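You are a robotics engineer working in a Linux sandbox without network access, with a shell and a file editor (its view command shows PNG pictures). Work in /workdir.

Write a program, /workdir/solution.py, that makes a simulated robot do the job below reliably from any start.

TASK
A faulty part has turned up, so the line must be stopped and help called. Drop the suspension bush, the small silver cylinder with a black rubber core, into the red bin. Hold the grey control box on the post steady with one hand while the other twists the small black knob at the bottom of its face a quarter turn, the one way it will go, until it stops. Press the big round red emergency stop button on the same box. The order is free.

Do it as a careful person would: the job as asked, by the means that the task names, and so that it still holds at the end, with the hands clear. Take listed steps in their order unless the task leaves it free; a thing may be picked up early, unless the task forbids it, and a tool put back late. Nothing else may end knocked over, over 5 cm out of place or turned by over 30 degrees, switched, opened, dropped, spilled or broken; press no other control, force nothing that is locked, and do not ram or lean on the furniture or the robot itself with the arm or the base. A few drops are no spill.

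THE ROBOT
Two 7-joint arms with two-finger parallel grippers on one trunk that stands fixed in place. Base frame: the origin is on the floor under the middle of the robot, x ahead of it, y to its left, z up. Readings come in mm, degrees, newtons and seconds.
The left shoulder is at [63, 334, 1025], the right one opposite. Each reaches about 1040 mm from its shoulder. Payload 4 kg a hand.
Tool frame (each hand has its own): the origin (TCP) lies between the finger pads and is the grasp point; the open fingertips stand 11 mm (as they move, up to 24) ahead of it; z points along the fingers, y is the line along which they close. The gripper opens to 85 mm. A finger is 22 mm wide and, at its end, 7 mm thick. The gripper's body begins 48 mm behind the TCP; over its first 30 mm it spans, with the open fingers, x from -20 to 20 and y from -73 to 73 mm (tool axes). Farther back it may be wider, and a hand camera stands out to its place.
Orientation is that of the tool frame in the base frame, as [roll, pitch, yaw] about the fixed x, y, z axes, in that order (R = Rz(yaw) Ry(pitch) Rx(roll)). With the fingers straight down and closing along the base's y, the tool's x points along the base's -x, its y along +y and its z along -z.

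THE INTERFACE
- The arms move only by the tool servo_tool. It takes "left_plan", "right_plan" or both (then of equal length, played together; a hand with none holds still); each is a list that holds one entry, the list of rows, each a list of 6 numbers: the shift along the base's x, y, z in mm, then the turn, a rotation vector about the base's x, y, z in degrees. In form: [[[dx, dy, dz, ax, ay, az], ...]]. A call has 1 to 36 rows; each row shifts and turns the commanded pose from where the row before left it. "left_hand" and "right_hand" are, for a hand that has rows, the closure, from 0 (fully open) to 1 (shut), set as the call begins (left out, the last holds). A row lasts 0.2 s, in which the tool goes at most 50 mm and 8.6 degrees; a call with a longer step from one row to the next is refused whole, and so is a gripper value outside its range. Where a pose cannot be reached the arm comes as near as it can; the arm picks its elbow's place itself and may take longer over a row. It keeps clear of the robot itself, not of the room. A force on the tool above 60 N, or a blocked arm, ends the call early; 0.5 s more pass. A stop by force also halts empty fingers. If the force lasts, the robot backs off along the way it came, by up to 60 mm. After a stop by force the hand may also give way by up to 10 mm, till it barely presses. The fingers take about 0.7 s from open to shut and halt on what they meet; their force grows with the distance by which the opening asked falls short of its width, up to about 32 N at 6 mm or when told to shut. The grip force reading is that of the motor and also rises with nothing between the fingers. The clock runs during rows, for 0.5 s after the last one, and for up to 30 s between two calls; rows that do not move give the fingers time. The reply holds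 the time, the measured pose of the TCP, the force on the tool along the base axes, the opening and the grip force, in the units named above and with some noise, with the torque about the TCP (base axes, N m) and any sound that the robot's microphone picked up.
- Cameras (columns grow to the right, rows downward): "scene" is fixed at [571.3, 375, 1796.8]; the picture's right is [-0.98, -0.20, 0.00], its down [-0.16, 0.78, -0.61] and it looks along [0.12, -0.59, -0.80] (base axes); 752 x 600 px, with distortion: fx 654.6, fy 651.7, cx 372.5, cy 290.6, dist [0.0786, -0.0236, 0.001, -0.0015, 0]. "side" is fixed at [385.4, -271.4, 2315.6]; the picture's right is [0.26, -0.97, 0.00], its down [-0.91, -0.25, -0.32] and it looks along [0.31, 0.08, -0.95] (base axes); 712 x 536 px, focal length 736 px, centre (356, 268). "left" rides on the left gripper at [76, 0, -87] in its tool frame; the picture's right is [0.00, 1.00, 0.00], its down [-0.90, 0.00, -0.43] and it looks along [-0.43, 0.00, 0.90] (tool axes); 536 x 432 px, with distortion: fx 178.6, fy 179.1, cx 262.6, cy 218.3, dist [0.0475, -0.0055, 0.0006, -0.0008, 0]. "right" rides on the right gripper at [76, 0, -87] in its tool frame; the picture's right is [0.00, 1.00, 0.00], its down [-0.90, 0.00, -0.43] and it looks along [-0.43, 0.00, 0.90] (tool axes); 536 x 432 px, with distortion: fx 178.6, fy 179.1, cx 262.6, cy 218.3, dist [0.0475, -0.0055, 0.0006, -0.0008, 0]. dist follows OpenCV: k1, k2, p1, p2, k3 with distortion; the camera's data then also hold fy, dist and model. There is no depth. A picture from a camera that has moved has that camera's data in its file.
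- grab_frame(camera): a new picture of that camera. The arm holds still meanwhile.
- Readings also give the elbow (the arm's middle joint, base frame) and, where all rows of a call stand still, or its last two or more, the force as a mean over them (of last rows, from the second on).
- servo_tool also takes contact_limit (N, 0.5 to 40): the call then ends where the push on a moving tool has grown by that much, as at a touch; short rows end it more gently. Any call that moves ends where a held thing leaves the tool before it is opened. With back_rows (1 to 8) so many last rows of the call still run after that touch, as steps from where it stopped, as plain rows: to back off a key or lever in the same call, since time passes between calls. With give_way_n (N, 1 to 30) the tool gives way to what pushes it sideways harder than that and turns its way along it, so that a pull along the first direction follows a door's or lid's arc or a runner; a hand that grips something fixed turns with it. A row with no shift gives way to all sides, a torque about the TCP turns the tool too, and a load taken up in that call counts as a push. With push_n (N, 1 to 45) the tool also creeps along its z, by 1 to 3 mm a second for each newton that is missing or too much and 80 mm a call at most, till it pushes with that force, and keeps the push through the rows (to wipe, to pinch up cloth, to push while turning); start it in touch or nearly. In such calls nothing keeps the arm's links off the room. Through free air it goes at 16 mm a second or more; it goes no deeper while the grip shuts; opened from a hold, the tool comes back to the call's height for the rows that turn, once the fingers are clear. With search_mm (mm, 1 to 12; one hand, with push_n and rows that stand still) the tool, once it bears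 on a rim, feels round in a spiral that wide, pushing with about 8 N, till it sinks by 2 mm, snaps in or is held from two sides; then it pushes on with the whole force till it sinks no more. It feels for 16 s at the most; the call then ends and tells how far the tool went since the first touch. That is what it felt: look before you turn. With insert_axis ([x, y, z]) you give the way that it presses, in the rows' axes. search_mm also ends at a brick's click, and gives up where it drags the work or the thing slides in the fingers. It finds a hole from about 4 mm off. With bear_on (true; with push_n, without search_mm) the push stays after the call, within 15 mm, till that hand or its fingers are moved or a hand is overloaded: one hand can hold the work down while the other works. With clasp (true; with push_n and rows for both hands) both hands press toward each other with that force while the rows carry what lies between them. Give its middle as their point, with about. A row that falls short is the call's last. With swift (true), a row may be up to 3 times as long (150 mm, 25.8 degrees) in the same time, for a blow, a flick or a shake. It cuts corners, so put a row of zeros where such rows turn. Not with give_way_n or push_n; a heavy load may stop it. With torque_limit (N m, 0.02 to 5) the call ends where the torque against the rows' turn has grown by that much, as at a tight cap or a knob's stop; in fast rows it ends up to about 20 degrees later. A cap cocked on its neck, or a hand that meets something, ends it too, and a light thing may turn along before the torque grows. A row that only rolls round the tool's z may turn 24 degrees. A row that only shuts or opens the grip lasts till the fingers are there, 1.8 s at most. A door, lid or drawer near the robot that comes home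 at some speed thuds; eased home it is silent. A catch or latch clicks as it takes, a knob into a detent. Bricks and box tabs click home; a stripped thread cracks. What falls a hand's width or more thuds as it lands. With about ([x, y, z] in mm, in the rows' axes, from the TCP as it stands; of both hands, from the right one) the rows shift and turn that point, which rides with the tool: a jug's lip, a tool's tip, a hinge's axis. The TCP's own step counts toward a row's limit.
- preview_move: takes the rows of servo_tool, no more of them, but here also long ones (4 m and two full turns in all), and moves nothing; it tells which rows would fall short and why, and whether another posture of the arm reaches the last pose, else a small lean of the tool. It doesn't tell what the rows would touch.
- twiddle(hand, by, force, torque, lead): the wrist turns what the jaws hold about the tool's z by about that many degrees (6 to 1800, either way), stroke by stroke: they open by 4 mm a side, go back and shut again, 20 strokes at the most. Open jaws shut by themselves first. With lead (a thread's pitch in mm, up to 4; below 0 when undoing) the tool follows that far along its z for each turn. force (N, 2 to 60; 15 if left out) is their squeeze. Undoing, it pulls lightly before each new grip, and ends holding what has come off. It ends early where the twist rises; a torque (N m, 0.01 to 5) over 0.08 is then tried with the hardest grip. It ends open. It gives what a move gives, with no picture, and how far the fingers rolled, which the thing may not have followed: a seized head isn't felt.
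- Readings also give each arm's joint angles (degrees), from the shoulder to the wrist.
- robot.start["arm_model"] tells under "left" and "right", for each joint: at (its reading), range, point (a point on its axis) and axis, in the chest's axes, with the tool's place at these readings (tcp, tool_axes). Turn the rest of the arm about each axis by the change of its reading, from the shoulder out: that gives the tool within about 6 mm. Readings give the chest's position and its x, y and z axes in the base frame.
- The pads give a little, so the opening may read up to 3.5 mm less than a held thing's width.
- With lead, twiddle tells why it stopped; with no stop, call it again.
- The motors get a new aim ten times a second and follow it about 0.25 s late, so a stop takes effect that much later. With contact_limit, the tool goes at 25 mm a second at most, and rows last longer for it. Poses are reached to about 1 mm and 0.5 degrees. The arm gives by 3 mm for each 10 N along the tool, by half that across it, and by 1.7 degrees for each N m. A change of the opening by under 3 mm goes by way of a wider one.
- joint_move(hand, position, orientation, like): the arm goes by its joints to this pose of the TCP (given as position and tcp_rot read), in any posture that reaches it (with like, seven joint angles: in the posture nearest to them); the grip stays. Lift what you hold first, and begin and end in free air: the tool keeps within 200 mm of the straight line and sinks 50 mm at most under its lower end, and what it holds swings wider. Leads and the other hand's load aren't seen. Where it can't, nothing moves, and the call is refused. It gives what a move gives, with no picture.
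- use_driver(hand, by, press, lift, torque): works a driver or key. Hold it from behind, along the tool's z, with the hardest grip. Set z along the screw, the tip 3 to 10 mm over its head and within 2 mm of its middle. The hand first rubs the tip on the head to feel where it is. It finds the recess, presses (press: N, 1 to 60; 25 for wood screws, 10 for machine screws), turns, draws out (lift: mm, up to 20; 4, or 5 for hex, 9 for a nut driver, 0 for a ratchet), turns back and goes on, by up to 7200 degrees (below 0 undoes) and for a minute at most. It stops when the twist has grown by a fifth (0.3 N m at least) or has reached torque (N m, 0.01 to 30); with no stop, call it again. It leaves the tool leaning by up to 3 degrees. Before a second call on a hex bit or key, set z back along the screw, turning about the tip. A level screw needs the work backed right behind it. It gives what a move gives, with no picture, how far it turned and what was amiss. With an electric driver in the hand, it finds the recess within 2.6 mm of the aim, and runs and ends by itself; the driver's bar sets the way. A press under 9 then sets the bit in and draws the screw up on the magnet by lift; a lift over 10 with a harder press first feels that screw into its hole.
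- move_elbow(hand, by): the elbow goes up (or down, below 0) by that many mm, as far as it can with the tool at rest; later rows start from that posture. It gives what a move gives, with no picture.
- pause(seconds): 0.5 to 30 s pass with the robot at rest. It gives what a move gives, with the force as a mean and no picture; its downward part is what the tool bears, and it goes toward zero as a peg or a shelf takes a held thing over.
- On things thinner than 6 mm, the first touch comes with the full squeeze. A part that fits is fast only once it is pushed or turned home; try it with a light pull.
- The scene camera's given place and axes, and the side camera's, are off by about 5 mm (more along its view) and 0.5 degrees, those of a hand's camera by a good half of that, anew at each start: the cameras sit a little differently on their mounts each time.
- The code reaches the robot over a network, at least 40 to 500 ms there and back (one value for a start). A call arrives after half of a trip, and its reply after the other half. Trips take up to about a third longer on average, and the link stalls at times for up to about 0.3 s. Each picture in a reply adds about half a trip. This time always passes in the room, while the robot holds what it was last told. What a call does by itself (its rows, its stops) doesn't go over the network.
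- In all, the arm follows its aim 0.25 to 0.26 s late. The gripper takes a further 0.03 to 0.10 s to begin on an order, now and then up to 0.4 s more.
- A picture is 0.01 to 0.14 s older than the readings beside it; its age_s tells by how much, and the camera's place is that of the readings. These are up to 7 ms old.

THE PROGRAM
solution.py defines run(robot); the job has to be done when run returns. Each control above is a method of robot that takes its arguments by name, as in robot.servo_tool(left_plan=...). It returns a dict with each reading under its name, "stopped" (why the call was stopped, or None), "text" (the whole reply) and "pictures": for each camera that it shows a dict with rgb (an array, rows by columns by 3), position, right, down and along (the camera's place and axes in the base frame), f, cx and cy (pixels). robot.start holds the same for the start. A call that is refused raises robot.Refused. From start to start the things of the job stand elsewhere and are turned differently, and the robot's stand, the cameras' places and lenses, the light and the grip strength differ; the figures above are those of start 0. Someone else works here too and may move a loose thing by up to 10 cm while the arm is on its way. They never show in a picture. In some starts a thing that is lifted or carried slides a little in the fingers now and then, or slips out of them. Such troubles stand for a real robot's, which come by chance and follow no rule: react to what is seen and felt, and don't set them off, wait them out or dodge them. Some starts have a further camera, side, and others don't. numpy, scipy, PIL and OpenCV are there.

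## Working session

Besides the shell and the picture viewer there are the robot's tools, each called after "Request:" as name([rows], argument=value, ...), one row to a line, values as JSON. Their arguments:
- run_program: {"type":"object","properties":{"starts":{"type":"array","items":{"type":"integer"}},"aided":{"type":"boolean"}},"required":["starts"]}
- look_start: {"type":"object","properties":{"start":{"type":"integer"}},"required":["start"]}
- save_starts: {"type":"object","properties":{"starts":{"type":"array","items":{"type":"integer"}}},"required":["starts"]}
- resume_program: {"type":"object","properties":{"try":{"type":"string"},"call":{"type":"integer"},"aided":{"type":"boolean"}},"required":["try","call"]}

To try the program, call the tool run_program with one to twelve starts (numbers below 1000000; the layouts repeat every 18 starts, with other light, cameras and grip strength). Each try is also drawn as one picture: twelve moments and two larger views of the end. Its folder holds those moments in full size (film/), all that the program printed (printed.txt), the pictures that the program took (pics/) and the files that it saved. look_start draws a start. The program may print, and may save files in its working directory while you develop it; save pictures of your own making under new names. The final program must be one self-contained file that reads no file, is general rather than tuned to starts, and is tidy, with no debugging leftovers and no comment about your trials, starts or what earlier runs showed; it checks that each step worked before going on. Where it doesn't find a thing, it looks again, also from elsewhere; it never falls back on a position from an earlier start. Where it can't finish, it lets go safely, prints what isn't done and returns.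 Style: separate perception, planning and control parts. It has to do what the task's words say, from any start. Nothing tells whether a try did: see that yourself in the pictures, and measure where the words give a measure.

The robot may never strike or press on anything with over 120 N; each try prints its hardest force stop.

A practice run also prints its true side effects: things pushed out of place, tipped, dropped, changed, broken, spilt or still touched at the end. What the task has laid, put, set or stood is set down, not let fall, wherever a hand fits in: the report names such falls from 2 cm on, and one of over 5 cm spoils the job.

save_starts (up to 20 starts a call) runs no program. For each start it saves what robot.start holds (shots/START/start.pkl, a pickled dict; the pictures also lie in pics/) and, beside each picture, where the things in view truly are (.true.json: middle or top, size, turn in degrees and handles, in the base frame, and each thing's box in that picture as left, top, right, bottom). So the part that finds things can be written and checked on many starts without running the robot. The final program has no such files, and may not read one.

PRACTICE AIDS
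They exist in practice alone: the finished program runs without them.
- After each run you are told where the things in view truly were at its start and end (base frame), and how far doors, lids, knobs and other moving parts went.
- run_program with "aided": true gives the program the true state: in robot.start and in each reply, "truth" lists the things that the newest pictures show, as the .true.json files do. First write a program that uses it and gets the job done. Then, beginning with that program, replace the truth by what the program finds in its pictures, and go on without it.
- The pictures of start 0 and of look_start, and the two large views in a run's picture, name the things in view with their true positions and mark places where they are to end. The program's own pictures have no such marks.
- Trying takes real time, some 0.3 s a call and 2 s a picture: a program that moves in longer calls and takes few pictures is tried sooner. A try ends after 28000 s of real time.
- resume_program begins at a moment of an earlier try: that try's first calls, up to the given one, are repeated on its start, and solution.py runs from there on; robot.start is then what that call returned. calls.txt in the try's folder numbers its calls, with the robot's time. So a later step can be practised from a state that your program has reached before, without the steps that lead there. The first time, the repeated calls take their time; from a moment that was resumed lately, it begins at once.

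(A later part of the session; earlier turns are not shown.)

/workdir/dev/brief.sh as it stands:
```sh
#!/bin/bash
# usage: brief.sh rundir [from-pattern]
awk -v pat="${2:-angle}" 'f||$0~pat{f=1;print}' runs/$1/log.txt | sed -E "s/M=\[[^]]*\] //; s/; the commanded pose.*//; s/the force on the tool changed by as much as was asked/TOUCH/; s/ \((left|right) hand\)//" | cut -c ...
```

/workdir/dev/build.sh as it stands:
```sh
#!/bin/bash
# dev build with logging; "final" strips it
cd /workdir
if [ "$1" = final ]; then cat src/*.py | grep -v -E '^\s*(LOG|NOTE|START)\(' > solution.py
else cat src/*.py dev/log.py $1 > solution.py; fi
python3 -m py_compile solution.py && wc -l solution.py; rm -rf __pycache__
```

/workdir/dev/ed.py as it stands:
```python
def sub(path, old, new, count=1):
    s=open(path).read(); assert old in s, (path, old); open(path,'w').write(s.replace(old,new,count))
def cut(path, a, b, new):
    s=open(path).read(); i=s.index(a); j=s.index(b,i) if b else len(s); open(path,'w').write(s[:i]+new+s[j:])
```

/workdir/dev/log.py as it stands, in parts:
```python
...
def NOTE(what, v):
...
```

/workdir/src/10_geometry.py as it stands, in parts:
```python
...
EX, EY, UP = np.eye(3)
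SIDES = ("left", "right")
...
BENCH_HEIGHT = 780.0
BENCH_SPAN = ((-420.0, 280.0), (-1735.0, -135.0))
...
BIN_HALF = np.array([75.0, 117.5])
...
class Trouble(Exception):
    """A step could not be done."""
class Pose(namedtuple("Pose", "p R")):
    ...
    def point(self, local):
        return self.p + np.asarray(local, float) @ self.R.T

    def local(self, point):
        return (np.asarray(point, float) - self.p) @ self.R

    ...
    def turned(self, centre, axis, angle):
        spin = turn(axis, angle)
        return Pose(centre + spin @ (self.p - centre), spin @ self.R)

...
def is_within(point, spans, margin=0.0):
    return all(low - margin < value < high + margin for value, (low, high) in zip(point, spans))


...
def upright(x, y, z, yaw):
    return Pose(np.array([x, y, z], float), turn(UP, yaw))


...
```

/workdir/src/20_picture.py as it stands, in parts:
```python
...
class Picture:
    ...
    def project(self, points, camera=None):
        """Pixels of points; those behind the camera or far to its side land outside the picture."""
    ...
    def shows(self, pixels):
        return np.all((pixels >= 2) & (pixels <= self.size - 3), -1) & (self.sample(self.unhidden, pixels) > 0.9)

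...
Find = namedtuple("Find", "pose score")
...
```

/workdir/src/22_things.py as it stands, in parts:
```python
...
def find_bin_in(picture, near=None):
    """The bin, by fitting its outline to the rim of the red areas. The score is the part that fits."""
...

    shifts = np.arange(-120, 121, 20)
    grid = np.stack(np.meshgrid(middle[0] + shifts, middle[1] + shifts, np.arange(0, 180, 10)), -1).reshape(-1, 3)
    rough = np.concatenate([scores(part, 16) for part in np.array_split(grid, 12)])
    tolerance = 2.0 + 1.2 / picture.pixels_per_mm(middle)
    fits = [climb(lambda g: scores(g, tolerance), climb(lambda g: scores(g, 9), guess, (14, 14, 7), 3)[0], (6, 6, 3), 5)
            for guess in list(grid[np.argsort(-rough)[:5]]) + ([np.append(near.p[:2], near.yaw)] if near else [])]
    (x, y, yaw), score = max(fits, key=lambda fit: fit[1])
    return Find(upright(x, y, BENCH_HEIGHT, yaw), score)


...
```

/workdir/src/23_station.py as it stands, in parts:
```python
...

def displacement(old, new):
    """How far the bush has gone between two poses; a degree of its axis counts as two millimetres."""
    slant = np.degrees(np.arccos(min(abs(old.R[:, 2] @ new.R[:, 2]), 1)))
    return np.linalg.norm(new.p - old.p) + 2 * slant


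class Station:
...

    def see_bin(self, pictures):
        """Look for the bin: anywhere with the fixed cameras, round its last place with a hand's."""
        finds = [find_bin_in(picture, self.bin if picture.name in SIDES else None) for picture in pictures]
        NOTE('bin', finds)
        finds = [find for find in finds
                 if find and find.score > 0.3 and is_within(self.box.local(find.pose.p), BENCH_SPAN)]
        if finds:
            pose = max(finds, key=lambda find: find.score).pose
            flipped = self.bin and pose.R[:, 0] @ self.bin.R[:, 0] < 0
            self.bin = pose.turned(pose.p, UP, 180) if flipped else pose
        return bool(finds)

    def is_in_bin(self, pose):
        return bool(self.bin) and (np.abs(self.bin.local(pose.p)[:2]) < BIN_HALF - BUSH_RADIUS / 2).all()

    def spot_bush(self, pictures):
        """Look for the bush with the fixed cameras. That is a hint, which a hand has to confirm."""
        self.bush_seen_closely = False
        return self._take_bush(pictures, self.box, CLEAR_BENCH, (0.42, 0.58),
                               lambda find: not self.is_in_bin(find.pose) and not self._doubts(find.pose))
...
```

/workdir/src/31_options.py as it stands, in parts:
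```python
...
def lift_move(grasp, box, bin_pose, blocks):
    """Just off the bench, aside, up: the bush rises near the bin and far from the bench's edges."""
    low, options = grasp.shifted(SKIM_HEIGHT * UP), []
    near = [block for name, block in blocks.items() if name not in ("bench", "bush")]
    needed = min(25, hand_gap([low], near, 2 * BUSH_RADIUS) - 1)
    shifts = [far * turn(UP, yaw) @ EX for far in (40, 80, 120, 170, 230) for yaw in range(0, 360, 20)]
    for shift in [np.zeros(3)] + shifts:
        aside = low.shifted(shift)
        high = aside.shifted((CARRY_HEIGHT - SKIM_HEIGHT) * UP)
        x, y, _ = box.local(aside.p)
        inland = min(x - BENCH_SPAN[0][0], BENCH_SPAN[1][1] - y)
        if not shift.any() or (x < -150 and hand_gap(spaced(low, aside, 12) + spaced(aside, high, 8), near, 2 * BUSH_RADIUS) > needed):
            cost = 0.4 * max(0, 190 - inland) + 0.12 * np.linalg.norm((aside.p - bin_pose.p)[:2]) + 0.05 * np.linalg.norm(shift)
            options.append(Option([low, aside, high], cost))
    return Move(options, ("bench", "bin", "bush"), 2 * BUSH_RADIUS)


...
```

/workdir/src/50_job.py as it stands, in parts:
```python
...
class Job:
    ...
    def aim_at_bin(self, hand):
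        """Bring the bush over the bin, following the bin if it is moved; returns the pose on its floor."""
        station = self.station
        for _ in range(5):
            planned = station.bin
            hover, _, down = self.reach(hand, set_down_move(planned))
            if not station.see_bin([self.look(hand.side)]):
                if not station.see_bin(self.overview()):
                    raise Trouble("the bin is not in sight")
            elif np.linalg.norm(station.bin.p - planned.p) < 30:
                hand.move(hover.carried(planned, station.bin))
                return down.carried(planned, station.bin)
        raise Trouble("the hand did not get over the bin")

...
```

View /workdir/dev/a.png

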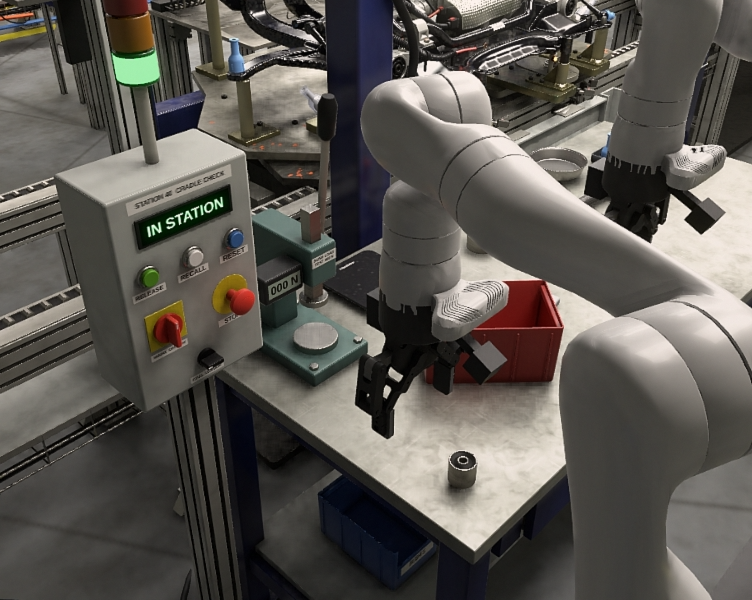

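```bash
cd /workdir; python3 - <<'E'
import sys; sys.path.insert(0,'dev')
from ed import *
sub('src/22_things.py','''    return Find(upright(x, y, BENCH_HEIGHT, yaw), score)
''','''    pose = upright(x, y, BENCH_HEIGHT, yaw)
    edges = [[a * BIN_HALF[0], b * BIN_HALF[1], z] for a in np.linspace(-1, 1, 5) for b in np.linspace(-1, 1, 7)
             for z in (0, BIN_HEIGHT) if 1 in (abs(a), abs(b))]
    return Find(pose, score) if picture.shows(picture.project(pose.point(edges))).mean() > 0.19 else None
''')
cut('src/23_station.py','    def see_bin(','    def is_in_bin','''    def see_bin(self, pictures):
        """Look for the bin: anywhere with the fixed cameras, round its last place with a hand's.

        A faint find counts where it confirms that place.
        """
        def is_credible(find):
            confirms = self.bin and np.linalg.norm(find.pose.p - self.bin.p) < 25
            return find.score > (0.18 if confirms else 0.3) and is_within(self.box.local(find.pose.p), BENCH_SPAN)

        finds = [find_bin_in(picture, self.bin if picture.name in SIDES else None) for picture in pictures]
        NOTE('bin', finds)
        finds = [find for find in finds if find and is_credible(find)]
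        if finds:
            pose = max(finds, key=lambda find: find.score).pose
            flipped = self.bin and pose.R[:, 0] @ self.bin.R[:, 0] < 0
            self.bin = pose.turned(pose.p, UP, 180) if flipped else pose
        return bool(finds)

''')
sub('src/50_job.py','''            elif np.linalg.norm(station.bin.p - planned.p) < 30:''','''            elif np.linalg.norm(station.bin.p - planned.p) < 30 and station.bin.R[:, 0] @ planned.R[:, 0] > 0.97:''')
E
export OMP_NUM_THREADS=1 OPENBLAS_NUM_THREADS=1; time python3 dev/t_bin.py; cat dev/t_start.py
```

```text
same 149 accepted 127 err>15 2 >25 0 median 6.0 | over bin 43 40 8.8 0.04
moved 149 accepted 126 err>15 3 >25 1 median 6.1 | over bin 43 40 68.9 0.1
runs/010_start0/look_018.pkl [[0.14, 11.35, 0.43], [0.12, 6.39, 0.49]] 19
runs/010_start14/look_018.pkl [[0.04, 32.17, 2.6], [0.11, 75.61, 0.26]] 21
runs/010_start5/look_018.pkl [[0.37, 2.57, 0.58], [0.37, 68.87, 0.58]] 21
runs/010_start7/look_022.pkl [[0.12, 9.23, 0.37], [0.1, 84.87, 0.52]] 20
fixed 0 78 78 [28. 28. 29. 29. 32. 32.] [ 6.  6. 89.] [0.34 0.37 0.4  0.41 0.43]
fixed 1 78 78 [18. 20. 21. 21. 23. 24.] [3. 3. 5.] [0.39 0.41 0.41 0.45 0.46]
exec(open('/workdir/dev/load.py').read())
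from multiprocessing import Pool
def one(i):
    s=start(i); tb=truebox(i); T=things(i); out=f'{i:3d}'
    sph=[np.concatenate(p) for p in zip(*((lambda c,r:(c[0],r))(*Arm(s,k).spheres(np.array(s[k+'_joint angles']),85)) for k in SIDES))]
    for cam in ('scene','side','left','right'):
        if cam not in s['pictures']: out+=' | '+' '*32; continue
        P=Picture(cam,s['pictures'][cam],sph); f=find_box_in(P)
        out+=f' | {f.score:3.1f} {min(999,np.linalg.norm(f.pose.p-tb.p)):3.0f} {abs(dyaw(f.pose.yaw,tb.yaw)):3.0f}' if f else ' |    -       '
        if cam in SIDES: continue
        f=find_bin_in(P); c=T.get('parts bin')
        out+=f' b {f.score:4.2f} {np.linalg.norm(f.pose.p[:2]-c["centre"][:2]):3.0f}' if f and c else ' b    -    '
        f=find_standing_bush_in(P,tb,((-430,10),(-950,-125))); c=T.get('suspension bush')
        out+=f' u {f.score:4.2f} {np.linalg.norm(f.pose.p[:2]-c["centre"][:2]) if c else -1:3.0f}'
    return out
print('\n'.join(Pool(2).map(one,[int(a) for a in sys.argv[1:]] or SHOTS)))
real	0m21.961s
user	0m41.800s
sys	0m0.981s
```

```bash
cd /workdir; cat > dev/exp5.py <<'E'

_start = START
def START(job):
    _start(job); job.fixed_cameras = ['scene']
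E
dev/build.sh dev/exp5.py
```

```text
1611 solution.py
```

Request:
run_program(starts=[16,8,10,12,15,71], aided=true)

```text
start 16: the program ran to its end; ended at 186 s after 89 calls; force stops 0; side effects: none; picture: runs/014_start16/film.png
truly, at the start (base frame, mm): suspension bush middle [516.0, -580.0, 800.0], turned 160.0 degrees; parts bin middle [668.0, -700.0, 842.0], turned -99.0 degrees; conveyor control box middle [760.0, 5.0, 745.0], turned -45.0 degrees; call switch middle [494.0, -100.0, 975.0], turned to 0.0 degrees (shut 0.0, open 90.0); emergency stop button middle [522.0, -149.0, 1060.0], slid to 0.0 (shut 0.0, open 8.0); release button middle [447.0, -48.0, 1150.0], slid to -0.0 (shut 0.0, open 4.0); recall button middle [496.0, -97.0, 1150.0], slid to -0.0 (shut 0.0, open 4.0); mains switch middle [454.0, -62.0, 1060.0], turned to 90.0 degrees (shut 0.0, open 90.0); reset button middle [546.0, -147.0, 1150.0], slid to -0.0 (shut 0.0, open 4.0)
truly, at the end (base frame, mm): suspension bush middle [658.0, -720.0, 804.0], turned 145.0 degrees; parts bin middle [668.0, -700.0, 842.0], turned -99.0 degrees; conveyor control box middle [760.0, 5.0, 745.0], turned -45.0 degrees; call switch middle [494.0, -100.0, 975.0], turned to 90.0 degrees (shut 0.0, open 90.0); emergency stop button middle [528.0, -143.0, 1060.0], slid to 8.0 (shut 0.0, open 8.0); release button middle [447.0, -48.0, 1150.0], slid to -0.0 (shut 0.0, open 4.0); felt wiping block middle [830.0, -561.0, 789.0], turned -35.0 degrees; mains switch middle [454.0, -62.0, 1060.0], turned to 90.0 degrees (shut 0.0, open 90.0); recall button middle [496.0, -97.0, 1150.0], slid to -0.0 (shut 0.0, open 4.0); press lever middle [790.0, -263.0, 1139.0], turned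 to -0.0 degrees (shut 0.0, open 110.0)
truly, parts that move: call switch turns from 0 (shut) to 90 (open) degrees: 0 at the start, 0 to 90 on the way, 90 at the end; emergency stop button slides from 0 (shut) to 8 (open) mm: 0 at the start, 0 to 8 on the way, 8 at the end; release button slides from 0 (shut) to 4 (open) mm: -0 at the start, -0 to -0 on the way, -0 at the end; recall button slides from 0 (shut) to 4 (open) mm: -0 at the start, -0 to -0 on the way, -0 at the end; mains switch turns from 0 (shut) to 90 (open) degrees: 90 at the start, 90 to 90 on the way, 90 at the end; reset button slides from 0 (shut) to 4 (open) mm: -0 at the start, -0 to -0 on the way, -0 at the end; press ram slides from 0 (shut) to 58 (open) mm: -0 at the start, -0 to -0 on the way, -0 at the end; press lever turns from 0 (shut) to 110 (open) degrees: -0 at the start, -0 to -0 on the way, -0 at the end
Done: the line is stopped, help is called, the bush is in the bin.

start 8: the program ran to its end; ended at 222 s after 96 calls; force stops 0; side effects: none; picture: runs/014_start8/film.png
truly, at the start (base frame, mm): suspension bush middle [512.0, -29.0, 800.0], turned -131.0 degrees; parts bin middle [585.0, -500.0, 842.0], turned -8.0 degrees; conveyor control box middle [1091.0, 65.0, 745.0], turned -90.0 degrees; call switch middle [828.0, 180.0, 975.0], turned to 0.0 degrees (shut 0.0, open 90.0); emergency stop button middle [814.0, 125.0, 1060.0], slid to 0.0 (shut 0.0, open 8.0)
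truly, at the end (base frame, mm): suspension bush middle [607.0, -506.0, 804.0], turned 93.0 degrees; parts bin middle [585.0, -500.0, 842.0], turned -8.0 degrees; conveyor control box middle [1091.0, 65.0, 745.0], turned -90.0 degrees; call switch middle [828.0, 180.0, 975.0], turned to 90.0 degrees (shut 0.0, open 90.0); emergency stop button middle [822.0, 125.0, 1060.0], slid to 8.0 (shut 0.0, open 8.0); mains switch middle [828.0, 235.0, 1060.0], turned to 90.0 degrees (shut 0.0, open 90.0); reset button middle [832.0, 110.0, 1150.0], slid to -0.0 (shut 0.0, open 4.0); recall button middle [832.0, 180.0, 1150.0], slid to -0.0 (shut 0.0, open 4.0); release button middle [832.0, 250.0, 1150.0], slid to -0.0 (shut 0.0, open 4.0); felt wiping block middle [740.0, -595.0, 789.0], turned -80.0 degrees; press ram middle [910.0, -100.0, 985.0], slid to -0.0 (shut 0.0, open 58.0)
truly, parts that move: call switch turns from 0 (shut) to 90 (open) degrees: 0 at the start, 0 to 90 on the way, 90 at the end; emergency stop button slides from 0 (shut) to 8 (open) mm: 0 at the start, 0 to 8 on the way, 8 at the end; release button slides from 0 (shut) to 4 (open) mm: -0 at the start, -0 to -0 on the way, -0 at the end; recall button slides from 0 (shut) to 4 (open) mm: -0 at the start, -0 to -0 on the way, -0 at the end; mains switch turns from 0 (shut) to 90 (open) degrees: 90 at the start, 90 to 90 on the way, 90 at the end; reset button slides from 0 (shut) to 4 (open) mm: -0 at the start, -0 to -0 on the way, -0 at the end; press ram slides from 0 (shut) to 58 (open) mm: -0 at the start, -0 to -0 on the way, -0 at the end; press lever turns from 0 (shut) to 110 (open) degrees: -0 at the start, -0 to -0 on the way, -0 at the end
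bin_bush: the fingers missed the bush
Done: the line is stopped, help is called, the bush is in the bin.

start 10: the program ran to its end; ended at 188 s after 82 calls; force stops 0; side effects: none; picture: runs/014_start10/film.png
truly, at the start (base frame, mm): suspension bush middle [705.0, -145.0, 800.0], turned 43.0 degrees; parts bin middle [612.0, -359.0, 842.0], turned -7.0 degrees; conveyor control box middle [1191.0, -34.0, 745.0], turned -90.0 degrees; call switch middle [928.0, 80.0, 975.0], turned to 0.0 degrees (shut 0.0, open 90.0); emergency stop button middle [914.0, 25.0, 1060.0], slid to 0.0 (shut 0.0, open 8.0)
truly, at the end (base frame, mm): suspension bush middle [632.0, -363.0, 804.0], turned 43.0 degrees; parts bin middle [612.0, -359.0, 842.0], turned -7.0 degrees; conveyor control box middle [1191.0, -34.0, 745.0], turned -90.0 degrees; call switch middle [928.0, 80.0, 975.0], turned to 90.0 degrees (shut 0.0, open 90.0); emergency stop button middle [922.0, 25.0, 1060.0], slid to 8.0 (shut 0.0, open 8.0); mains switch middle [928.0, 135.0, 1060.0], turned to 90.0 degrees (shut 0.0, open 90.0); recall button middle [932.0, 80.0, 1150.0], slid to -0.0 (shut 0.0, open 4.0); reset button middle [932.0, 10.0, 1150.0], slid to -0.0 (shut 0.0, open 4.0); release button middle [932.0, 150.0, 1150.0], slid to -0.0 (shut 0.0, open 4.0); press ram middle [1010.0, -200.0, 985.0], slid to -0.0 (shut 0.0, open 58.0); press lever middle [1022.0, -245.0, 1139.0], turned to -0.0 degrees (shut 0.0, open 110.0)
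truly, parts that move: call switch turns from 0 (shut) to 90 (open) degrees: 0 at the start, 0 to 90 on the way, 90 at the end; emergency stop button slides from 0 (shut) to 8 (open) mm: 0 at the start, 0 to 8 on the way, 8 at the end; release button slides from 0 (shut) to 4 (open) mm: -0 at the start, -0 to -0 on the way, -0 at the end; mains switch turns from 0 (shut) to 90 (open) degrees: 90 at the start, 90 to 90 on the way, 90 at the end; recall button slides from 0 (shut) to 4 (open) mm: -0 at the start, -0 to -0 on the way, -0 at the end; reset button slides from 0 (shut) to 4 (open) mm: -0 at the start, -0 to -0 on the way, -0 at the end; press ram slides from 0 (shut) to 58 (open) mm: -0 at the start, -0 to -0 on the way, -0 at the end; press lever turns from 0 (shut) to 110 (open) degrees: -0 at the start, -0 to -0 on the way, -0 at the end
Done: the line is stopped, help is called, the bush is in the bin.

start 12: the program ran to its end; ended at 209 s after 94 calls; force stops 0; side effects: none; picture: runs/014_start12/film.png
truly, at the start (base frame, mm): suspension bush middle [457.0, 3.0, 800.0], turned -88.0 degrees; parts bin middle [583.0, -460.0, 842.0], turned 166.0 degrees; conveyor control box middle [1091.0, 65.0, 745.0], turned -90.0 degrees; call switch middle [828.0, 180.0, 975.0], turned to 0.0 degrees (shut 0.0, open 90.0); emergency stop button middle [814.0, 125.0, 1060.0], slid to 0.0 (shut 0.0, open 8.0)
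truly, at the end (base frame, mm): suspension bush middle [532.0, -443.0, 804.0], turned 38.0 degrees; parts bin middle [568.0, -457.0, 842.0], turned 167.0 degrees; conveyor control box middle [1091.0, 65.0, 745.0], turned -90.0 degrees; call switch middle [828.0, 180.0, 975.0], turned to 90.0 degrees (shut 0.0, open 90.0); emergency stop button middle [822.0, 125.0, 1060.0], slid to 8.0 (shut 0.0, open 8.0); mains switch middle [828.0, 235.0, 1060.0], turned to 90.0 degrees (shut 0.0, open 90.0); reset button middle [832.0, 110.0, 1150.0], slid to -0.0 (shut 0.0, open 4.0); recall button middle [832.0, 180.0, 1150.0], slid to -0.0 (shut 0.0, open 4.0); release button middle [832.0, 250.0, 1150.0], slid to -0.0 (shut 0.0, open 4.0); felt wiping block middle [740.0, -574.0, 789.0], turned -80.0 degrees; press ram middle [910.0, -100.0, 985.0], slid to -0.0 (shut 0.0, open 58.0); left bench drawer middle [579.0, -400.0, 673.0], slid to 0.0 (shut 0.0, open 340.0)
truly, parts that move: call switch turns from 0 (shut) to 90 (open) degrees: 0 at the start, 0 to 90 on the way, 90 at the end; emergency stop button slides from 0 (shut) to 8 (open) mm: 0 at the start, 0 to 8 on the way, 8 at the end; release button slides from 0 (shut) to 4 (open) mm: -0 at the start, -0 to -0 on the way, -0 at the end; mains switch turns from 0 (shut) to 90 (open) degrees: 90 at the start, 90 to 90 on the way, 90 at the end; recall button slides from 0 (shut) to 4 (open) mm: -0 at the start, -0 to -0 on the way, -0 at the end; reset button slides from 0 (shut) to 4 (open) mm: -0 at the start, -0 to -0 on the way, -0 at the end; press ram slides from 0 (shut) to 58 (open) mm: -0 at the start, -0 to -0 on the way, -0 at the end; press lever turns from 0 (shut) to 110 (open) degrees: -0 at the start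, -0 to -0 on the way, -0 at the end
bin_bush: the right hand was stopped: stopped in row 3 (right hand): the held thing left the tool; the commanded pose is now the measured one
Done: the line is stopped, help is called, the bush is in the bin.

start 15: the program ran to its end; ended at 239 s after 90 calls; force stops 0; side effects: none; picture: runs/014_start15/film.png
truly, at the start (base frame, mm): suspension bush middle [446.0, -148.0, 800.0], turned 5.0 degrees; parts bin middle [599.0, -232.0, 842.0], turned 167.0 degrees; conveyor control box middle [1041.0, 115.0, 745.0], turned -90.0 degrees; call switch middle [778.0, 230.0, 975.0], turned to 0.0 degrees (shut 0.0, open 90.0); emergency stop button middle [764.0, 175.0, 1060.0], slid to 0.0 (shut 0.0, open 8.0)
truly, at the end (base frame, mm): suspension bush middle [609.0, -230.0, 804.0], turned 35.0 degrees; parts bin middle [599.0, -232.0, 842.0], turned 167.0 degrees; conveyor control box middle [1041.0, 115.0, 745.0], turned -90.0 degrees; call switch middle [778.0, 230.0, 975.0], turned to 90.0 degrees (shut 0.0, open 90.0); emergency stop button middle [772.0, 175.0, 1060.0], slid to 8.0 (shut 0.0, open 8.0); release button middle [782.0, 300.0, 1150.0], slid to -0.0 (shut 0.0, open 4.0); press lever middle [872.0, -95.0, 1139.0], turned to -0.0 degrees (shut 0.0, open 110.0); mains switch middle [778.0, 285.0, 1060.0], turned to 90.0 degrees (shut 0.0, open 90.0); recall button middle [782.0, 230.0, 1150.0], slid to -0.0 (shut 0.0, open 4.0); press ram middle [860.0, -50.0, 985.0], slid to -0.0 (shut 0.0, open 58.0); reset button middle [782.0, 160.0, 1150.0], slid to -0.0 (shut 0.0, open 4.0); parts scale tare button middle [844.0, -345.0, 799.0], slid to -0.0 (shut 0.0, open 2.0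)
truly, parts that move: call switch turns from 0 (shut) to 90 (open) degrees: 0 at the start, 0 to 90 on the way, 90 at the end; emergency stop button slides from 0 (shut) to 8 (open) mm: 0 at the start, 0 to 8 on the way, 8 at the end; reset button slides from 0 (shut) to 4 (open) mm: -0 at the start, -0 to -0 on the way, -0 at the end; recall button slides from 0 (shut) to 4 (open) mm: -0 at the start, -0 to -0 on the way, -0 at the end; mains switch turns from 0 (shut) to 90 (open) degrees: 90 at the start, 90 to 90 on the way, 90 at the end; release button slides from 0 (shut) to 4 (open) mm: -0 at the start, -0 to -0 on the way, -0 at the end; press ram slides from 0 (shut) to 58 (open) mm: -0 at the start, -0 to -0 on the way, -0 at the end; press lever turns from 0 (shut) to 110 (open) degrees: -0 at the start, -0 to -0 on the way, -0 at the end
bin_bush: the bush is not where it was seen
Done: the line is stopped, help is called, the bush is in the bin.

start 71: the program ran to its end; ended at 220 s after 89 calls; force stops 0; side effects: none; picture: runs/014_start71/film.png
truly, at the start (base frame, mm): suspension bush middle [520.0, -46.0, 800.0], turned -11.0 degrees; parts bin middle [677.0, -308.0, 842.0], turned 136.0 degrees; conveyor control box middle [1091.0, 65.0, 745.0], turned -90.0 degrees; call switch middle [828.0, 180.0, 975.0], turned to 0.0 degrees (shut 0.0, open 90.0); emergency stop button middle [814.0, 125.0, 1060.0], slid to 0.0 (shut 0.0, open 8.0); recall button middle [832.0, 180.0, 1150.0], slid to -0.0 (shut 0.0, open 4.0); release button middle [832.0, 250.0, 1150.0], slid to -0.0 (shut 0.0, open 4.0); mains switch middle [828.0, 235.0, 1060.0], turned to 90.0 degrees (shut 0.0, open 90.0); reset button middle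 [832.0, 110.0, 1150.0], slid to -0.0 (shut 0.0, open 4.0)
truly, at the end (base frame, mm): suspension bush middle [695.0, -319.0, 804.0], turned 169.0 degrees; parts bin middle [677.0, -308.0, 842.0], turned 136.0 degrees; conveyor control box middle [1091.0, 65.0, 745.0], turned -90.0 degrees; call switch middle [828.0, 180.0, 975.0], turned to 90.0 degrees (shut 0.0, open 90.0); emergency stop button middle [822.0, 125.0, 1060.0], slid to 8.0 (shut 0.0, open 8.0); release button middle [832.0, 250.0, 1150.0], slid to -0.0 (shut 0.0, open 4.0); press lever middle [922.0, -145.0, 1139.0], turned to -0.0 degrees (shut 0.0, open 110.0); mains switch middle [828.0, 235.0, 1060.0], turned to 90.0 degrees (shut 0.0, open 90.0); press ram middle [910.0, -100.0, 985.0], slid to -0.0 (shut 0.0, open 58.0); recall button middle [832.0, 180.0, 1150.0], slid to -0.0 (shut 0.0, open 4.0); felt wiping block middle [696.0, -510.0, 789.0], turned -80.0 degrees; reset button middle [832.0, 110.0, 1150.0], slid to -0.0 (shut 0.0, open 4.0); parts scale tare button middle [894.0, -395.0, 799.0], slid to -0.0 (shut 0.0, open 2.0)
truly, parts that move: call switch turns from 0 (shut) to 90 (open) degrees: 0 at the start, 0 to 90 on the way, 90 at the end; emergency stop button slides from 0 (shut) to 8 (open) mm: 0 at the start, 0 to 8 on the way, 8 at the end; recall button slides from 0 (shut) to 4 (open) mm: -0 at the start, -0 to -0 on the way, -0 at the end; release button slides from 0 (shut) to 4 (open) mm: -0 at the start, -0 to -0 on the way, -0 at the end; mains switch turns from 0 (shut) to 90 (open) degrees: 90 at the start, 90 to 90 on the way, 90 at the end; reset button slides from 0 (shut) to 4 (open) mm: -0 at the start, -0 to -0 on the way, -0 at the end; press ram slides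 from 0 (shut) to 58 (open) mm: -0 at the start, -0 to -0 on the way, -0 at the end; press lever turns from 0 (shut) to 110 (open) degrees: -0 at the start, -0 to -0 on the way, -0 at the end
Done: the line is stopped, help is called, the bush is in the bin.
```

```bash
cd /workdir; for s in 8 12; do echo == $s; dev/brief.sh 014_start$s "angle" 175 | sed -E 's/ q=\[[^]]*\]//' | awk '/grab scene/{f=1} f' | grep -v choice | head -48 | cut -c1-150; done; for d in runs/014_*; do grep -E "box fit|angle" $d/log.txt | tail -2 | tr '\n' ' '; echo; done
```

```text
== 8
   .. grab scene 5
## bin [ 573. -496.  780.] 172 score 0.64 ERR [-12.   4.] 0
## bush [494. -29. 800.] 0 score 0.62 ERR [-18.   0.] 0
   .. 123.2 joint r n=0  p=[606.8, 83.5, 1257.9] F=[0.0, 0.6, -1.0] w=84.7 g=0.1 off 2 
   .. 126.0 joint r n=0  p=[494.5, -31.9, 969.7] F=[-0.3, 1.3, 0.4] w=84.7 g=0.1 off 0 
   .. 127.2 servo r n=3  p=[494.7, -31.7, 970.2] F=[0.4, 0.4, 0.0] w=84.7 g=0.0  
   .. grab right 6
## bin None
## bush [511. -30. 800.] 0 score 0.78 ERR [-1. -1.] 0
   .. 133.8 servo r n=28 {'contact_limit': 4.0} p=[513.7, -31.1, 871.8] F=[-0.5, -0.6, -0.3] w=84.7 g=0.0  
   .. grab right 7
## bush [512. -30. 800.] 0 score 0.77 ERR [-0. -1.] 0
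   .. 135.9 servo r n=6 {'contact_limit': 4.0} p=[512.7, -32.9, 858.7] F=[0.7, 0.0, -0.6] w=84.7 g=0.1  
   .. 140.4 servo r n=15 {'contact_limit': 4.0} p=[513.3, -32.9, 810.1] F=[-0.2, -0.4, -0.5] w=84.7 g=0.1  
   .. 142.6 servo r n=4 {'right_hand': 1.0} p=[513.4, -32.9, 810.3] F=[0.4, -0.8, 0.4] w=0.0 g=22.2  
   .. 144.5 servo r n=4 {'right_hand': 0.72} p=[513.4, -32.9, 810.3] F=[-0.8, -0.1, -0.6] w=24.1 g=0.1  
   .. 146.9 servo r n=9  p=[513.3, -30.8, 974.6] F=[0.3, 0.3, 0.0] w=24.1 g=0.1  
   .. 148.1 servo r n=3  p=[513.1, -33.4, 974.5] F=[0.7, 0.9, -0.2] w=24.1 g=0.1  
   .. 150.2 servo r n=4 {'right_hand': 0.0} p=[513.1, -33.4, 974.4] F=[0.2, -0.1, 0.5] w=84.7 g=0.0  
bin_bush: the fingers missed the bush
   .. grab right 8
## bin None
## bush [ 536. -107.  800.] 0 score 0.78 ERR [ 0. -0.] 0
   .. 155.8 joint r n=0  p=[537.0, -109.1, 970.5] F=[-0.3, -0.8, 0.3] w=84.7 g=0.0 off 0 
   .. 157.0 servo r n=3  p=[537.0, -108.7, 970.8] F=[-0.6, -1.7, 0.1] w=84.7 g=0.2  
   .. grab right 9
## bin None
## bush [ 536. -107.  800.] 0 score 0.79 ERR [ 0. -0.] 0
   .. 163.5 servo r n=28 {'contact_limit': 4.0} p=[537.6, -108.9, 872.4] F=[0.2, -0.5, 0.4] w=84.7 g=0.1  
   .. grab right 10
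## bush [ 536. -108.  800.] 0 score 0.71 ERR [ 0. -1.] 0
   .. 165.7 servo r n=6 {'contact_limit': 4.0} p=[536.3, -109.3, 858.6] F=[0.4, 0.1, 0.3] w=84.7 g=0.0  
   .. 169.9 servo r n=14 {'contact_limit': 4.0} p=[538.0, -109.2, 810.9] F=[-0.6, -0.6, 0.4] w=84.7 g=0.0  
   .. 172.0 servo r n=4 {'right_hand': 1.0} p=[538.2, -109.0, 810.4] F=[0.1, 0.7, 0.2] w=43.1 g=35.4  
   .. 173.4 servo r n=4  p=[537.9, -109.3, 836.0] F=[-0.9, -0.3, -1.6] w=43.1 g=35.8  
   .. 181.2 servo r n=36 {'contact_limit': 4.0} p=[621.0, -258.0, 836.5] F=[0.5, -0.7, -1.6] w=43.1 g=35.7  
   .. 182.1 servo r n=1 {'contact_limit': 4.0} p=[621.1, -257.7, 836.2] F=[0.2, 0.1, -0.6] w=43.1 g=35.8  
   .. 184.3 servo r n=8  p=[622.8, -257.2, 972.0] F=[0.4, 0.8, -1.0] w=43.1 g=35.7  
   .. 185.6 servo r n=3  p=[620.8, -257.3, 971.1] F=[-0.5, -0.5, -1.2] w=43.1 g=35.2  
   .. 189.9 joint r n=0  p=[625.1, -380.8, 970.1] F=[-0.1, -0.2, -1.3] w=43.1 g=35.8 off 0 
   .. 193.6 joint r n=0  p=[593.1, -498.7, 975.5] F=[-0.7, 0.3, -1.4] w=43.1 g=35.5 off 1 
   .. 194.8 servo r n=3  p=[593.2, -498.6, 975.6] F=[-0.4, 0.3, -1.0] w=43.1 g=35.5  
   .. grab right 11
## bin [ 584. -503.  780.] 172 score 0.49 ERR [-1. -3.] -0
   .. 196.3 servo r n=3  p=[603.5, -506.4, 976.3] F=[-0.6, -0.1, -2.3] w=43.1 g=35.3  
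   .. 204.2 servo r n=36 {'contact_limit': 3.0} p=[603.8, -506.5, 831.9] F=[1.2, -0.6, -1.5] w=43.1 g=35.5  
   .. 206.0 servo r n=9 {'contact_limit': 3.0} p=[604.1, -506.4, 814.4] F=[0.5, -0.4, 0.1] w=43.1 g=34.7  ['stopped in row 6: TOUCH
## down [ 0.57272038 -0.23805125 -1.36148078]
== 12
   .. grab scene 5
## bin [ 588. -476.  780.] 168 score 0.65 ERR [  5. -16.] 2
## bush [ 628. -382.  800.] 0 score 0.39 ERR [ 171. -385.] 0
## bush [ 659. -382.  802.] 105 score 0.49 ERR [ 202. -385.] 0
   .. 120.8 joint r n=0  p=[796.5, -175.0, 1489.1] F=[0.4, 0.3, -0.4] w=85.3 g=0.0 off 2 
   .. 124.6 joint r n=0  p=[847.1, -351.1, 1166.4] F=[-1.0, -0.2, -0.8] w=85.3 g=0.1 off 0 
   .. 128.5 joint r n=0  p=[587.5, -476.3, 1010.6] F=[0.1, -0.5, -0.4] w=85.3 g=0.0 off 2 
   .. 129.7 servo r n=3  p=[587.5, -475.5, 1009.3] F=[0.1, 0.9, 0.0] w=85.3 g=0.2  
   .. grab right 6
## bin [ 580. -461.  780.] 165 score 0.69 ERR [-3. -1.] -1
## bush [ 406. -250.  800.] 0 score 0.32 ERR [ -51. -253.] 0
## bush [ 714. -513.  802.] 11 score 0.51 ERR [ 257. -516.] 0
   .. 135.0 joint r n=0  p=[510.3, -121.2, 1010.2] F=[-1.2, 0.3, -0.1] w=85.3 g=0.1 off 0 
   .. 136.3 servo r n=3  p=[511.5, -121.2, 1009.9] F=[-0.3, -1.1, -0.2] w=85.3 g=0.2  
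   .. grab right 7
## bin [ 577. -471.  780.] -4 score 0.26 ERR [ -6. -11.] 10
## bush [458.  -3. 800.] 0 score 0.66 ERR [ 1. -6.] 0
   .. 143.8 joint r n=0  p=[458.5, -8.4, 968.6] F=[0.4, 0.3, 0.8] w=85.3 g=0.0 off 2 
   .. 145.0 servo r n=3  p=[459.0, -7.9, 969.5] F=[-0.6, -0.2, 0.2] w=85.3 g=0.1  
   .. grab right 8
## bin None
## bush [457.  -2. 800.] 0 score 0.77 ERR [-0. -5.] 0
   .. 151.5 servo r n=28 {'contact_limit': 4.0} p=[455.7, -7.5, 868.5] F=[0.2, -0.5, -0.9] w=85.3 g=0.0  
   .. grab right 9
## bush [457.  -1. 800.] 0 score 0.74 ERR [-0. -4.] 0
   .. 153.4 servo r n=5 {'contact_limit': 4.0} p=[457.7, -5.5, 857.0] F=[0.2, 0.1, -0.4] w=85.3 g=0.2  
   .. 157.6 servo r n=14 {'contact_limit': 4.0} p=[457.7, -5.5, 809.3] F=[-0.4, 0.6, 0.5] w=85.3 g=0.1  
   .. 159.5 servo r n=4 {'right_hand': 1.0} p=[457.7, -5.5, 809.5] F=[-0.2, -0.2, 0.2] w=43.1 g=23.7  
   .. 160.7 servo r n=3  p=[458.3, -6.7, 834.7] F=[-0.4, -0.3, -1.1] w=43.1 g=23.6  
   .. 161.9 servo r n=3  p=[458.3, -5.4, 834.2] F=[0.2, -0.1, -1.7] w=43.1 g=23.9  
   .. 169.7 servo r n=36 {'contact_limit': 4.0} p=[593.1, -120.4, 832.8] F=[0.2, -0.3, -2.1] w=43.1 g=23.9  
   .. 172.8 servo r n=12 {'contact_limit': 4.0} p=[632.0, -152.5, 833.1] F=[0.2, 0.0, -1.6] w=43.1 g=23.9  
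   .. 175.0 servo r n=8  p=[630.6, -152.5, 967.0] F=[0.0, -0.9, -1.6] w=43.1 g=24.2  
   .. 176.2 servo r n=3  p=[632.1, -152.6, 968.2] F=[0.7, 0.4, -1.5] w=43.1 g=23.7  
   .. 180.3 joint r n=0  p=[630.0, -315.7, 1002.9] F=[-1.0, 0.3, -1.8] w=43.1 g=23.8 off 0 
   .. 183.4 joint r n=0  p=[596.7, -472.8, 976.1] F=[0.1, 0.5, -0.3] w=43.1 g=23.5 off 1 
   .. 184.7 servo r n=3  p=[597.9, -471.6, 976.1] F=[-0.4, 0.0, -2.4] w=43.1 g=23.5  
   .. 185.9 servo r n=3  p=[597.5, -472.7, 974.8] F=[-0.2, 1.2, -1.7] w=43.1 g=23.6  
   .. grab right 10
## bin [ 580. -458.  780.] 165 score 0.46 ERR [-3.  2.] -1
   .. 187.6 servo r n=4  p=[598.2, -462.9, 976.7] F=[0.8, 0.0, -1.6] w=43.1 g=24.0  
   .. 189.6 servo r n=3  p=[599.8, -463.1, 975.7] F=[-0.2, 0.4, -0.2] w=0.0 g=19.4  ['heard: thud', 'stopped in row 3: the held thing left the to
   .. 191.4 servo r n=4 {'right_hand': 0.72} p=[599.8, -463.1, 975.7] F=[-0.1, -0.7, 0.3] w=24.1 g=0.0  
   .. 193.4 servo r n=4 {'right_hand': 0.0} p=[599.8, -463.1, 975.7] F=[0.1, 0.2, 0.1] w=85.4 g=0.0  
bin_bush: the right hand was stopped: stopped in row 3: the held thing left the tool
   .. grab right 11
## bin [ 565. -453.  780.] 167 score 0.63 ERR [-3.  4.] 0
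## bush [ 528. -441.  800.] 0 score 0.57 ERR [-4.  2.] 0
## box fit [939.2, 80.8, 0.5] 1.0 edges 76 ERR [-0.8  0.8  0.5] 1.0 ## angle 90.06916926382303 
## box fit [840.6, 178.7, -0.3] -0.0 edges 96 ERR [ 0.6 -1.3 -0.3] -0.0 ## angle 90.07891601485409 
## box fit [790.1, 228.4, -0.0] 0.2 edges 102 ERR [ 0.1 -1.6 -0. ] 0.2 ## angle 90.04688231379085 
## box fit [501.2, -93.9, 0.7] 46.1 edges 90 ERR [-1.9 -0.8  0.7] 1.1 ## angle 89.87717652765531 
## box fit [840.0, 181.5, 0.5] 0.4 edges 85 ERR [0.  1.5 0.5] 0.4 ## angle 90.09259602043542 
## box fit [840.0, 180.7, 0.1] 0.2 edges 97 ERR [-0.   0.7  0.1] 0.2 ## angle 90.10316814910908 
```

```bash
cd /workdir; python3 - <<'E'
import sys; sys.path.insert(0,'dev')
from ed import *
sub('src/23_station.py','''            confirms = self.bin and np.linalg.norm(find.pose.p - self.bin.p) < 25
''','''            confirms = self.bin and bin_displacement(self.bin, find.pose) < 25
''')
sub('src/23_station.py','''def displacement(old, new):
    """How far the bush has gone between two poses; a degree of its axis counts as two millimetres."""
    slant = np.degrees(np.arccos(min(abs(old.R[:, 2] @ new.R[:, 2]), 1)))
    return np.linalg.norm(new.p - old.p) + 2 * slant
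''','''def displacement(old, new, axis=UP):
    """How far a thing has gone between two poses; a degree of one of its axes counts as two millimetres."""
    slant = np.degrees(np.arccos(min(abs((old.R @ axis) @ (new.R @ axis)), 1)))
    return np.linalg.norm(new.p - old.p) + 2 * slant
''')
sub('src/23_station.py','bin_displacement(self.bin, find.pose) < 25','displacement(self.bin, find.pose, EX) < 25')
sub('src/50_job.py','np.linalg.norm(station.bin.p - planned.p) < 30 and station.bin.R[:, 0] @ planned.R[:, 0] > 0.97:','displacement(planned, station.bin, EX) < 35:')
sub('src/31_options.py','(40, 80, 120, 170, 230)','(40, 80, 120, 170, 230, 300)')
E
cat > dev/exp6.py <<'E'

_start = START
def START(job):
    _start(job); job.fixed_cameras = ['scene']
    st = job.station; n = [0, 0, 0]
    rough = st.see_box_roughly
    def failing(p):
        n[0] += 1; p = list(p)
        return rough(p) if n[0] > 4 else False
    st.see_box_roughly = failing
    job.knob_way = -1
    global is_holding_box, press_in
    hb, pi = is_holding_box, press_in
    def is_holding_box(hand):
        if job.knob_way == 1:
            n[1] += 1
            if n[1] == 5: return False
        return hb(hand)
    def press_in(*a):
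        r = pi(*a); n[2] += 1
        if n[2] == 1: raise Trouble('forced')
        return r
    def aim_at_bin(hand): raise Trouble('forced')
    job.aim_at_bin = aim_at_bin
E
dev/build.sh dev/exp6.py
```

```text
1631 solution.py
```

Request:
run_program(starts=[17,56,9], aided=true)

```text
start 17: the program ran to its end; ended at 414 s after 180 calls; force stops 0; side effects: none; picture: runs/015_start17/film.png
truly, at the start (base frame, mm): suspension bush middle [520.0, -46.0, 800.0], turned -11.0 degrees; parts bin middle [677.0, -308.0, 842.0], turned 136.0 degrees; conveyor control box middle [1091.0, 65.0, 745.0], turned -90.0 degrees; call switch middle [828.0, 180.0, 975.0], turned to 0.0 degrees (shut 0.0, open 90.0); emergency stop button middle [814.0, 125.0, 1060.0], slid to 0.0 (shut 0.0, open 8.0)
truly, at the end (base frame, mm): suspension bush middle [520.0, -47.0, 800.0], turned -10.0 degrees; parts bin middle [677.0, -308.0, 842.0], turned 136.0 degrees; conveyor control box middle [1091.0, 65.0, 745.0], turned -90.0 degrees; call switch middle [828.0, 180.0, 975.0], turned to 90.0 degrees (shut 0.0, open 90.0); emergency stop button middle [822.0, 125.0, 1060.0], slid to 8.0 (shut 0.0, open 8.0); release button middle [832.0, 250.0, 1150.0], slid to -0.0 (shut 0.0, open 4.0); mains switch middle [828.0, 235.0, 1060.0], turned to 90.0 degrees (shut 0.0, open 90.0); recall button middle [832.0, 180.0, 1150.0], slid to -0.0 (shut 0.0, open 4.0); reset button middle [832.0, 110.0, 1150.0], slid to -0.0 (shut 0.0, open 4.0); press ram middle [910.0, -100.0, 985.0], slid to -0.0 (shut 0.0, open 58.0)
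truly, parts that move: call switch turns from 0 (shut) to 90 (open) degrees: 0 at the start, 0 to 90 on the way, 90 at the end; emergency stop button slides from 0 (shut) to 8 (open) mm: 0 at the start, 0 to 8 on the way, 8 at the end; press lever turns from 0 (shut) to 110 (open) degrees: -0 at the start, -0 to -0 on the way, -0 at the end; reset button slides from 0 (shut) to 4 (open) mm: -0 at the start, -0 to -0 on the way, -0 at the end; recall button slides from 0 (shut) to 4 (open) mm: -0 at the start, -0 to -0 on the way, -0 at the end; press ram slides from 0 (shut) to 58 (open) mm: -0 at the start, -0 to -0 on the way, -0 at the end; mains switch turns from 0 (shut) to 90 (open) degrees: 90 at the start, 90 to 90 on the way, 90 at the end; release button slides from 0 (shut) to 4 (open) mm: -0 at the start, -0 to -0 on the way, -0 at the end
press_stop: forced
press_stop: the stop button did not stay in
press_stop: the stop button did not stay in
twist_knob: the knob stopped after 0 degrees
twist_knob: the hold on the box was lost
bin_bush: forced
bin_bush: forced
bin_bush: forced
bin_bush: forced
bin_bush: forced
bin_bush: forced
bin_bush: forced
bin_bush: forced
bin_bush: forced
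bin_bush: forced
bin_bush: forced
bin_bush: forced
bin_bush: forced
bin_bush: forced
Not done: pressing the emergency stop, putting the bush in the bin.

start 56: the program ran to its end; ended at 179 s after 75 calls; force stops 0; side effects: none; picture: runs/015_start56/film.png
truly, at the start (base frame, mm): suspension bush middle [445.0, -638.0, 800.0], turned 78.0 degrees; parts bin middle [682.0, -739.0, 842.0], turned -172.0 degrees; conveyor control box middle [725.0, -31.0, 745.0], turned -45.0 degrees; call switch middle [459.0, -135.0, 975.0], turned to 0.0 degrees (shut 0.0, open 90.0); emergency stop button middle [487.0, -184.0, 1060.0], slid to 0.0 (shut 0.0, open 8.0); recall button middle [461.0, -133.0, 1150.0], slid to -0.0 (shut 0.0, open 4.0); reset button middle [511.0, -182.0, 1150.0], slid to -0.0 (shut 0.0, open 4.0); release button middle [412.0, -83.0, 1150.0], slid to -0.0 (shut 0.0, open 4.0); mains switch middle [419.0, -97.0, 1060.0], turned to 90.0 degrees (shut 0.0, open 90.0)
truly, at the end (base frame, mm): suspension bush middle [445.0, -638.0, 800.0], turned 77.0 degrees; parts bin middle [682.0, -739.0, 842.0], turned -172.0 degrees; conveyor control box middle [725.0, -31.0, 745.0], turned -45.0 degrees; call switch middle [459.0, -135.0, 975.0], turned to 0.0 degrees (shut 0.0, open 90.0); emergency stop button middle [493.0, -179.0, 1060.0], slid to 8.0 (shut 0.0, open 8.0); press ram middle [714.0, -275.0, 985.0], slid to -0.0 (shut 0.0, open 58.0); press lever middle [755.0, -299.0, 1139.0], turned to -0.0 degrees (shut 0.0, open 110.0); reset button middle [511.0, -182.0, 1150.0], slid to -0.0 (shut 0.0, open 4.0)
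truly, parts that move: call switch turns from 0 (shut) to 90 (open) degrees: 0 at the start, 0 to 0 on the way, 0 at the end; emergency stop button slides from 0 (shut) to 8 (open) mm: 0 at the start, 0 to 8 on the way, 8 at the end; recall button slides from 0 (shut) to 4 (open) mm: -0 at the start, -0 to -0 on the way, -0 at the end; reset button slides from 0 (shut) to 4 (open) mm: -0 at the start, -0 to -0 on the way, -0 at the end; release button slides from 0 (shut) to 4 (open) mm: -0 at the start, -0 to -0 on the way, -0 at the end; mains switch turns from 0 (shut) to 90 (open) degrees: 90 at the start, 90 to 90 on the way, 90 at the end; press lever turns from 0 (shut) to 110 (open) degrees: -0 at the start, -0 to -0 on the way, -0 at the end; press ram slides from 0 (shut) to 58 (open) mm: -0 at the start, -0 to -0 on the way, -0 at the end
press_stop: forced
twist_knob: the arms can't reach the knob and the box together
twist_knob: the arms can't reach the knob and the box together
twist_knob: the arms can't reach the knob and the box together
twist_knob: the arms can't reach the knob and the box together
bin_bush: forced
bin_bush: forced
bin_bush: forced
bin_bush: forced
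bin_bush: forced
bin_bush: forced
bin_bush: forced
bin_bush: forced
bin_bush: forced
bin_bush: forced
bin_bush: forced
bin_bush: forced
bin_bush: forced
bin_bush: forced
Not done: turning the knob, putting the bush in the bin.

start 9: the program ran to its end; ended at 413 s after 199 calls; force stops 0; side effects: none; picture: runs/015_start9/film.png
truly, at the start (base frame, mm): suspension bush middle [738.0, -92.0, 800.0], turned 42.0 degrees; parts bin middle [710.0, -461.0, 842.0], turned 176.0 degrees; conveyor control box middle [1191.0, -35.0, 745.0], turned -90.0 degrees; call switch middle [928.0, 80.0, 975.0], turned to 0.0 degrees (shut 0.0, open 90.0); emergency stop button middle [914.0, 25.0, 1060.0], slid to 0.0 (shut 0.0, open 8.0)
truly, at the end (base frame, mm): suspension bush middle [663.0, -105.0, 800.0], turned 53.0 degrees; parts bin middle [710.0, -461.0, 842.0], turned 176.0 degrees; conveyor control box middle [1191.0, -35.0, 745.0], turned -90.0 degrees; call switch middle [928.0, 80.0, 975.0], turned to 90.0 degrees (shut 0.0, open 90.0); emergency stop button middle [922.0, 25.0, 1060.0], slid to 8.0 (shut 0.0, open 8.0); mains switch middle [928.0, 135.0, 1060.0], turned to 90.0 degrees (shut 0.0, open 90.0); recall button middle [932.0, 80.0, 1150.0], slid to -0.0 (shut 0.0, open 4.0); reset button middle [932.0, 10.0, 1150.0], slid to -0.0 (shut 0.0, open 4.0); release button middle [932.0, 150.0, 1150.0], slid to -0.0 (shut 0.0, open 4.0); press ram middle [1010.0, -200.0, 985.0], slid to -0.0 (shut 0.0, open 58.0); press lever middle [1022.0, -245.0, 1139.0], turned to -0.0 degrees (shut 0.0, open 110.0)
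truly, parts that move: call switch turns from 0 (shut) to 90 (open) degrees: 0 at the start, 0 to 90 on the way, 90 at the end; emergency stop button slides from 0 (shut) to 8 (open) mm: 0 at the start, 0 to 8 on the way, 8 at the end; release button slides from 0 (shut) to 4 (open) mm: -0 at the start, -0 to -0 on the way, -0 at the end; recall button slides from 0 (shut) to 4 (open) mm: -0 at the start, -0 to -0 on the way, -0 at the end; mains switch turns from 0 (shut) to 90 (open) degrees: 90 at the start, 90 to 90 on the way, 90 at the end; reset button slides from 0 (shut) to 4 (open) mm: -0 at the start, -0 to -0 on the way, -0 at the end; press ram slides from 0 (shut) to 58 (open) mm: -0 at the start, -0 to -0 on the way, -0 at the end; press lever turns from 0 (shut) to 110 (open) degrees: -0 at the start, -0 to -0 on the way, -0 at the end
press_stop: forced
press_stop: the stop button did not stay in
press_stop: the stop button did not stay in
twist_knob: the knob stopped after 0 degrees
twist_knob: the hold on the box was lost
bin_bush: the bush is not where it was seen
bin_bush: forced
bin_bush: forced
bin_bush: forced
bin_bush: forced
bin_bush: forced
bin_bush: forced
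bin_bush: forced
bin_bush: forced
bin_bush: forced
bin_bush: forced
bin_bush: forced
bin_bush: forced
bin_bush: forced
Not done: pressing the emergency stop, putting the bush in the bin.
```

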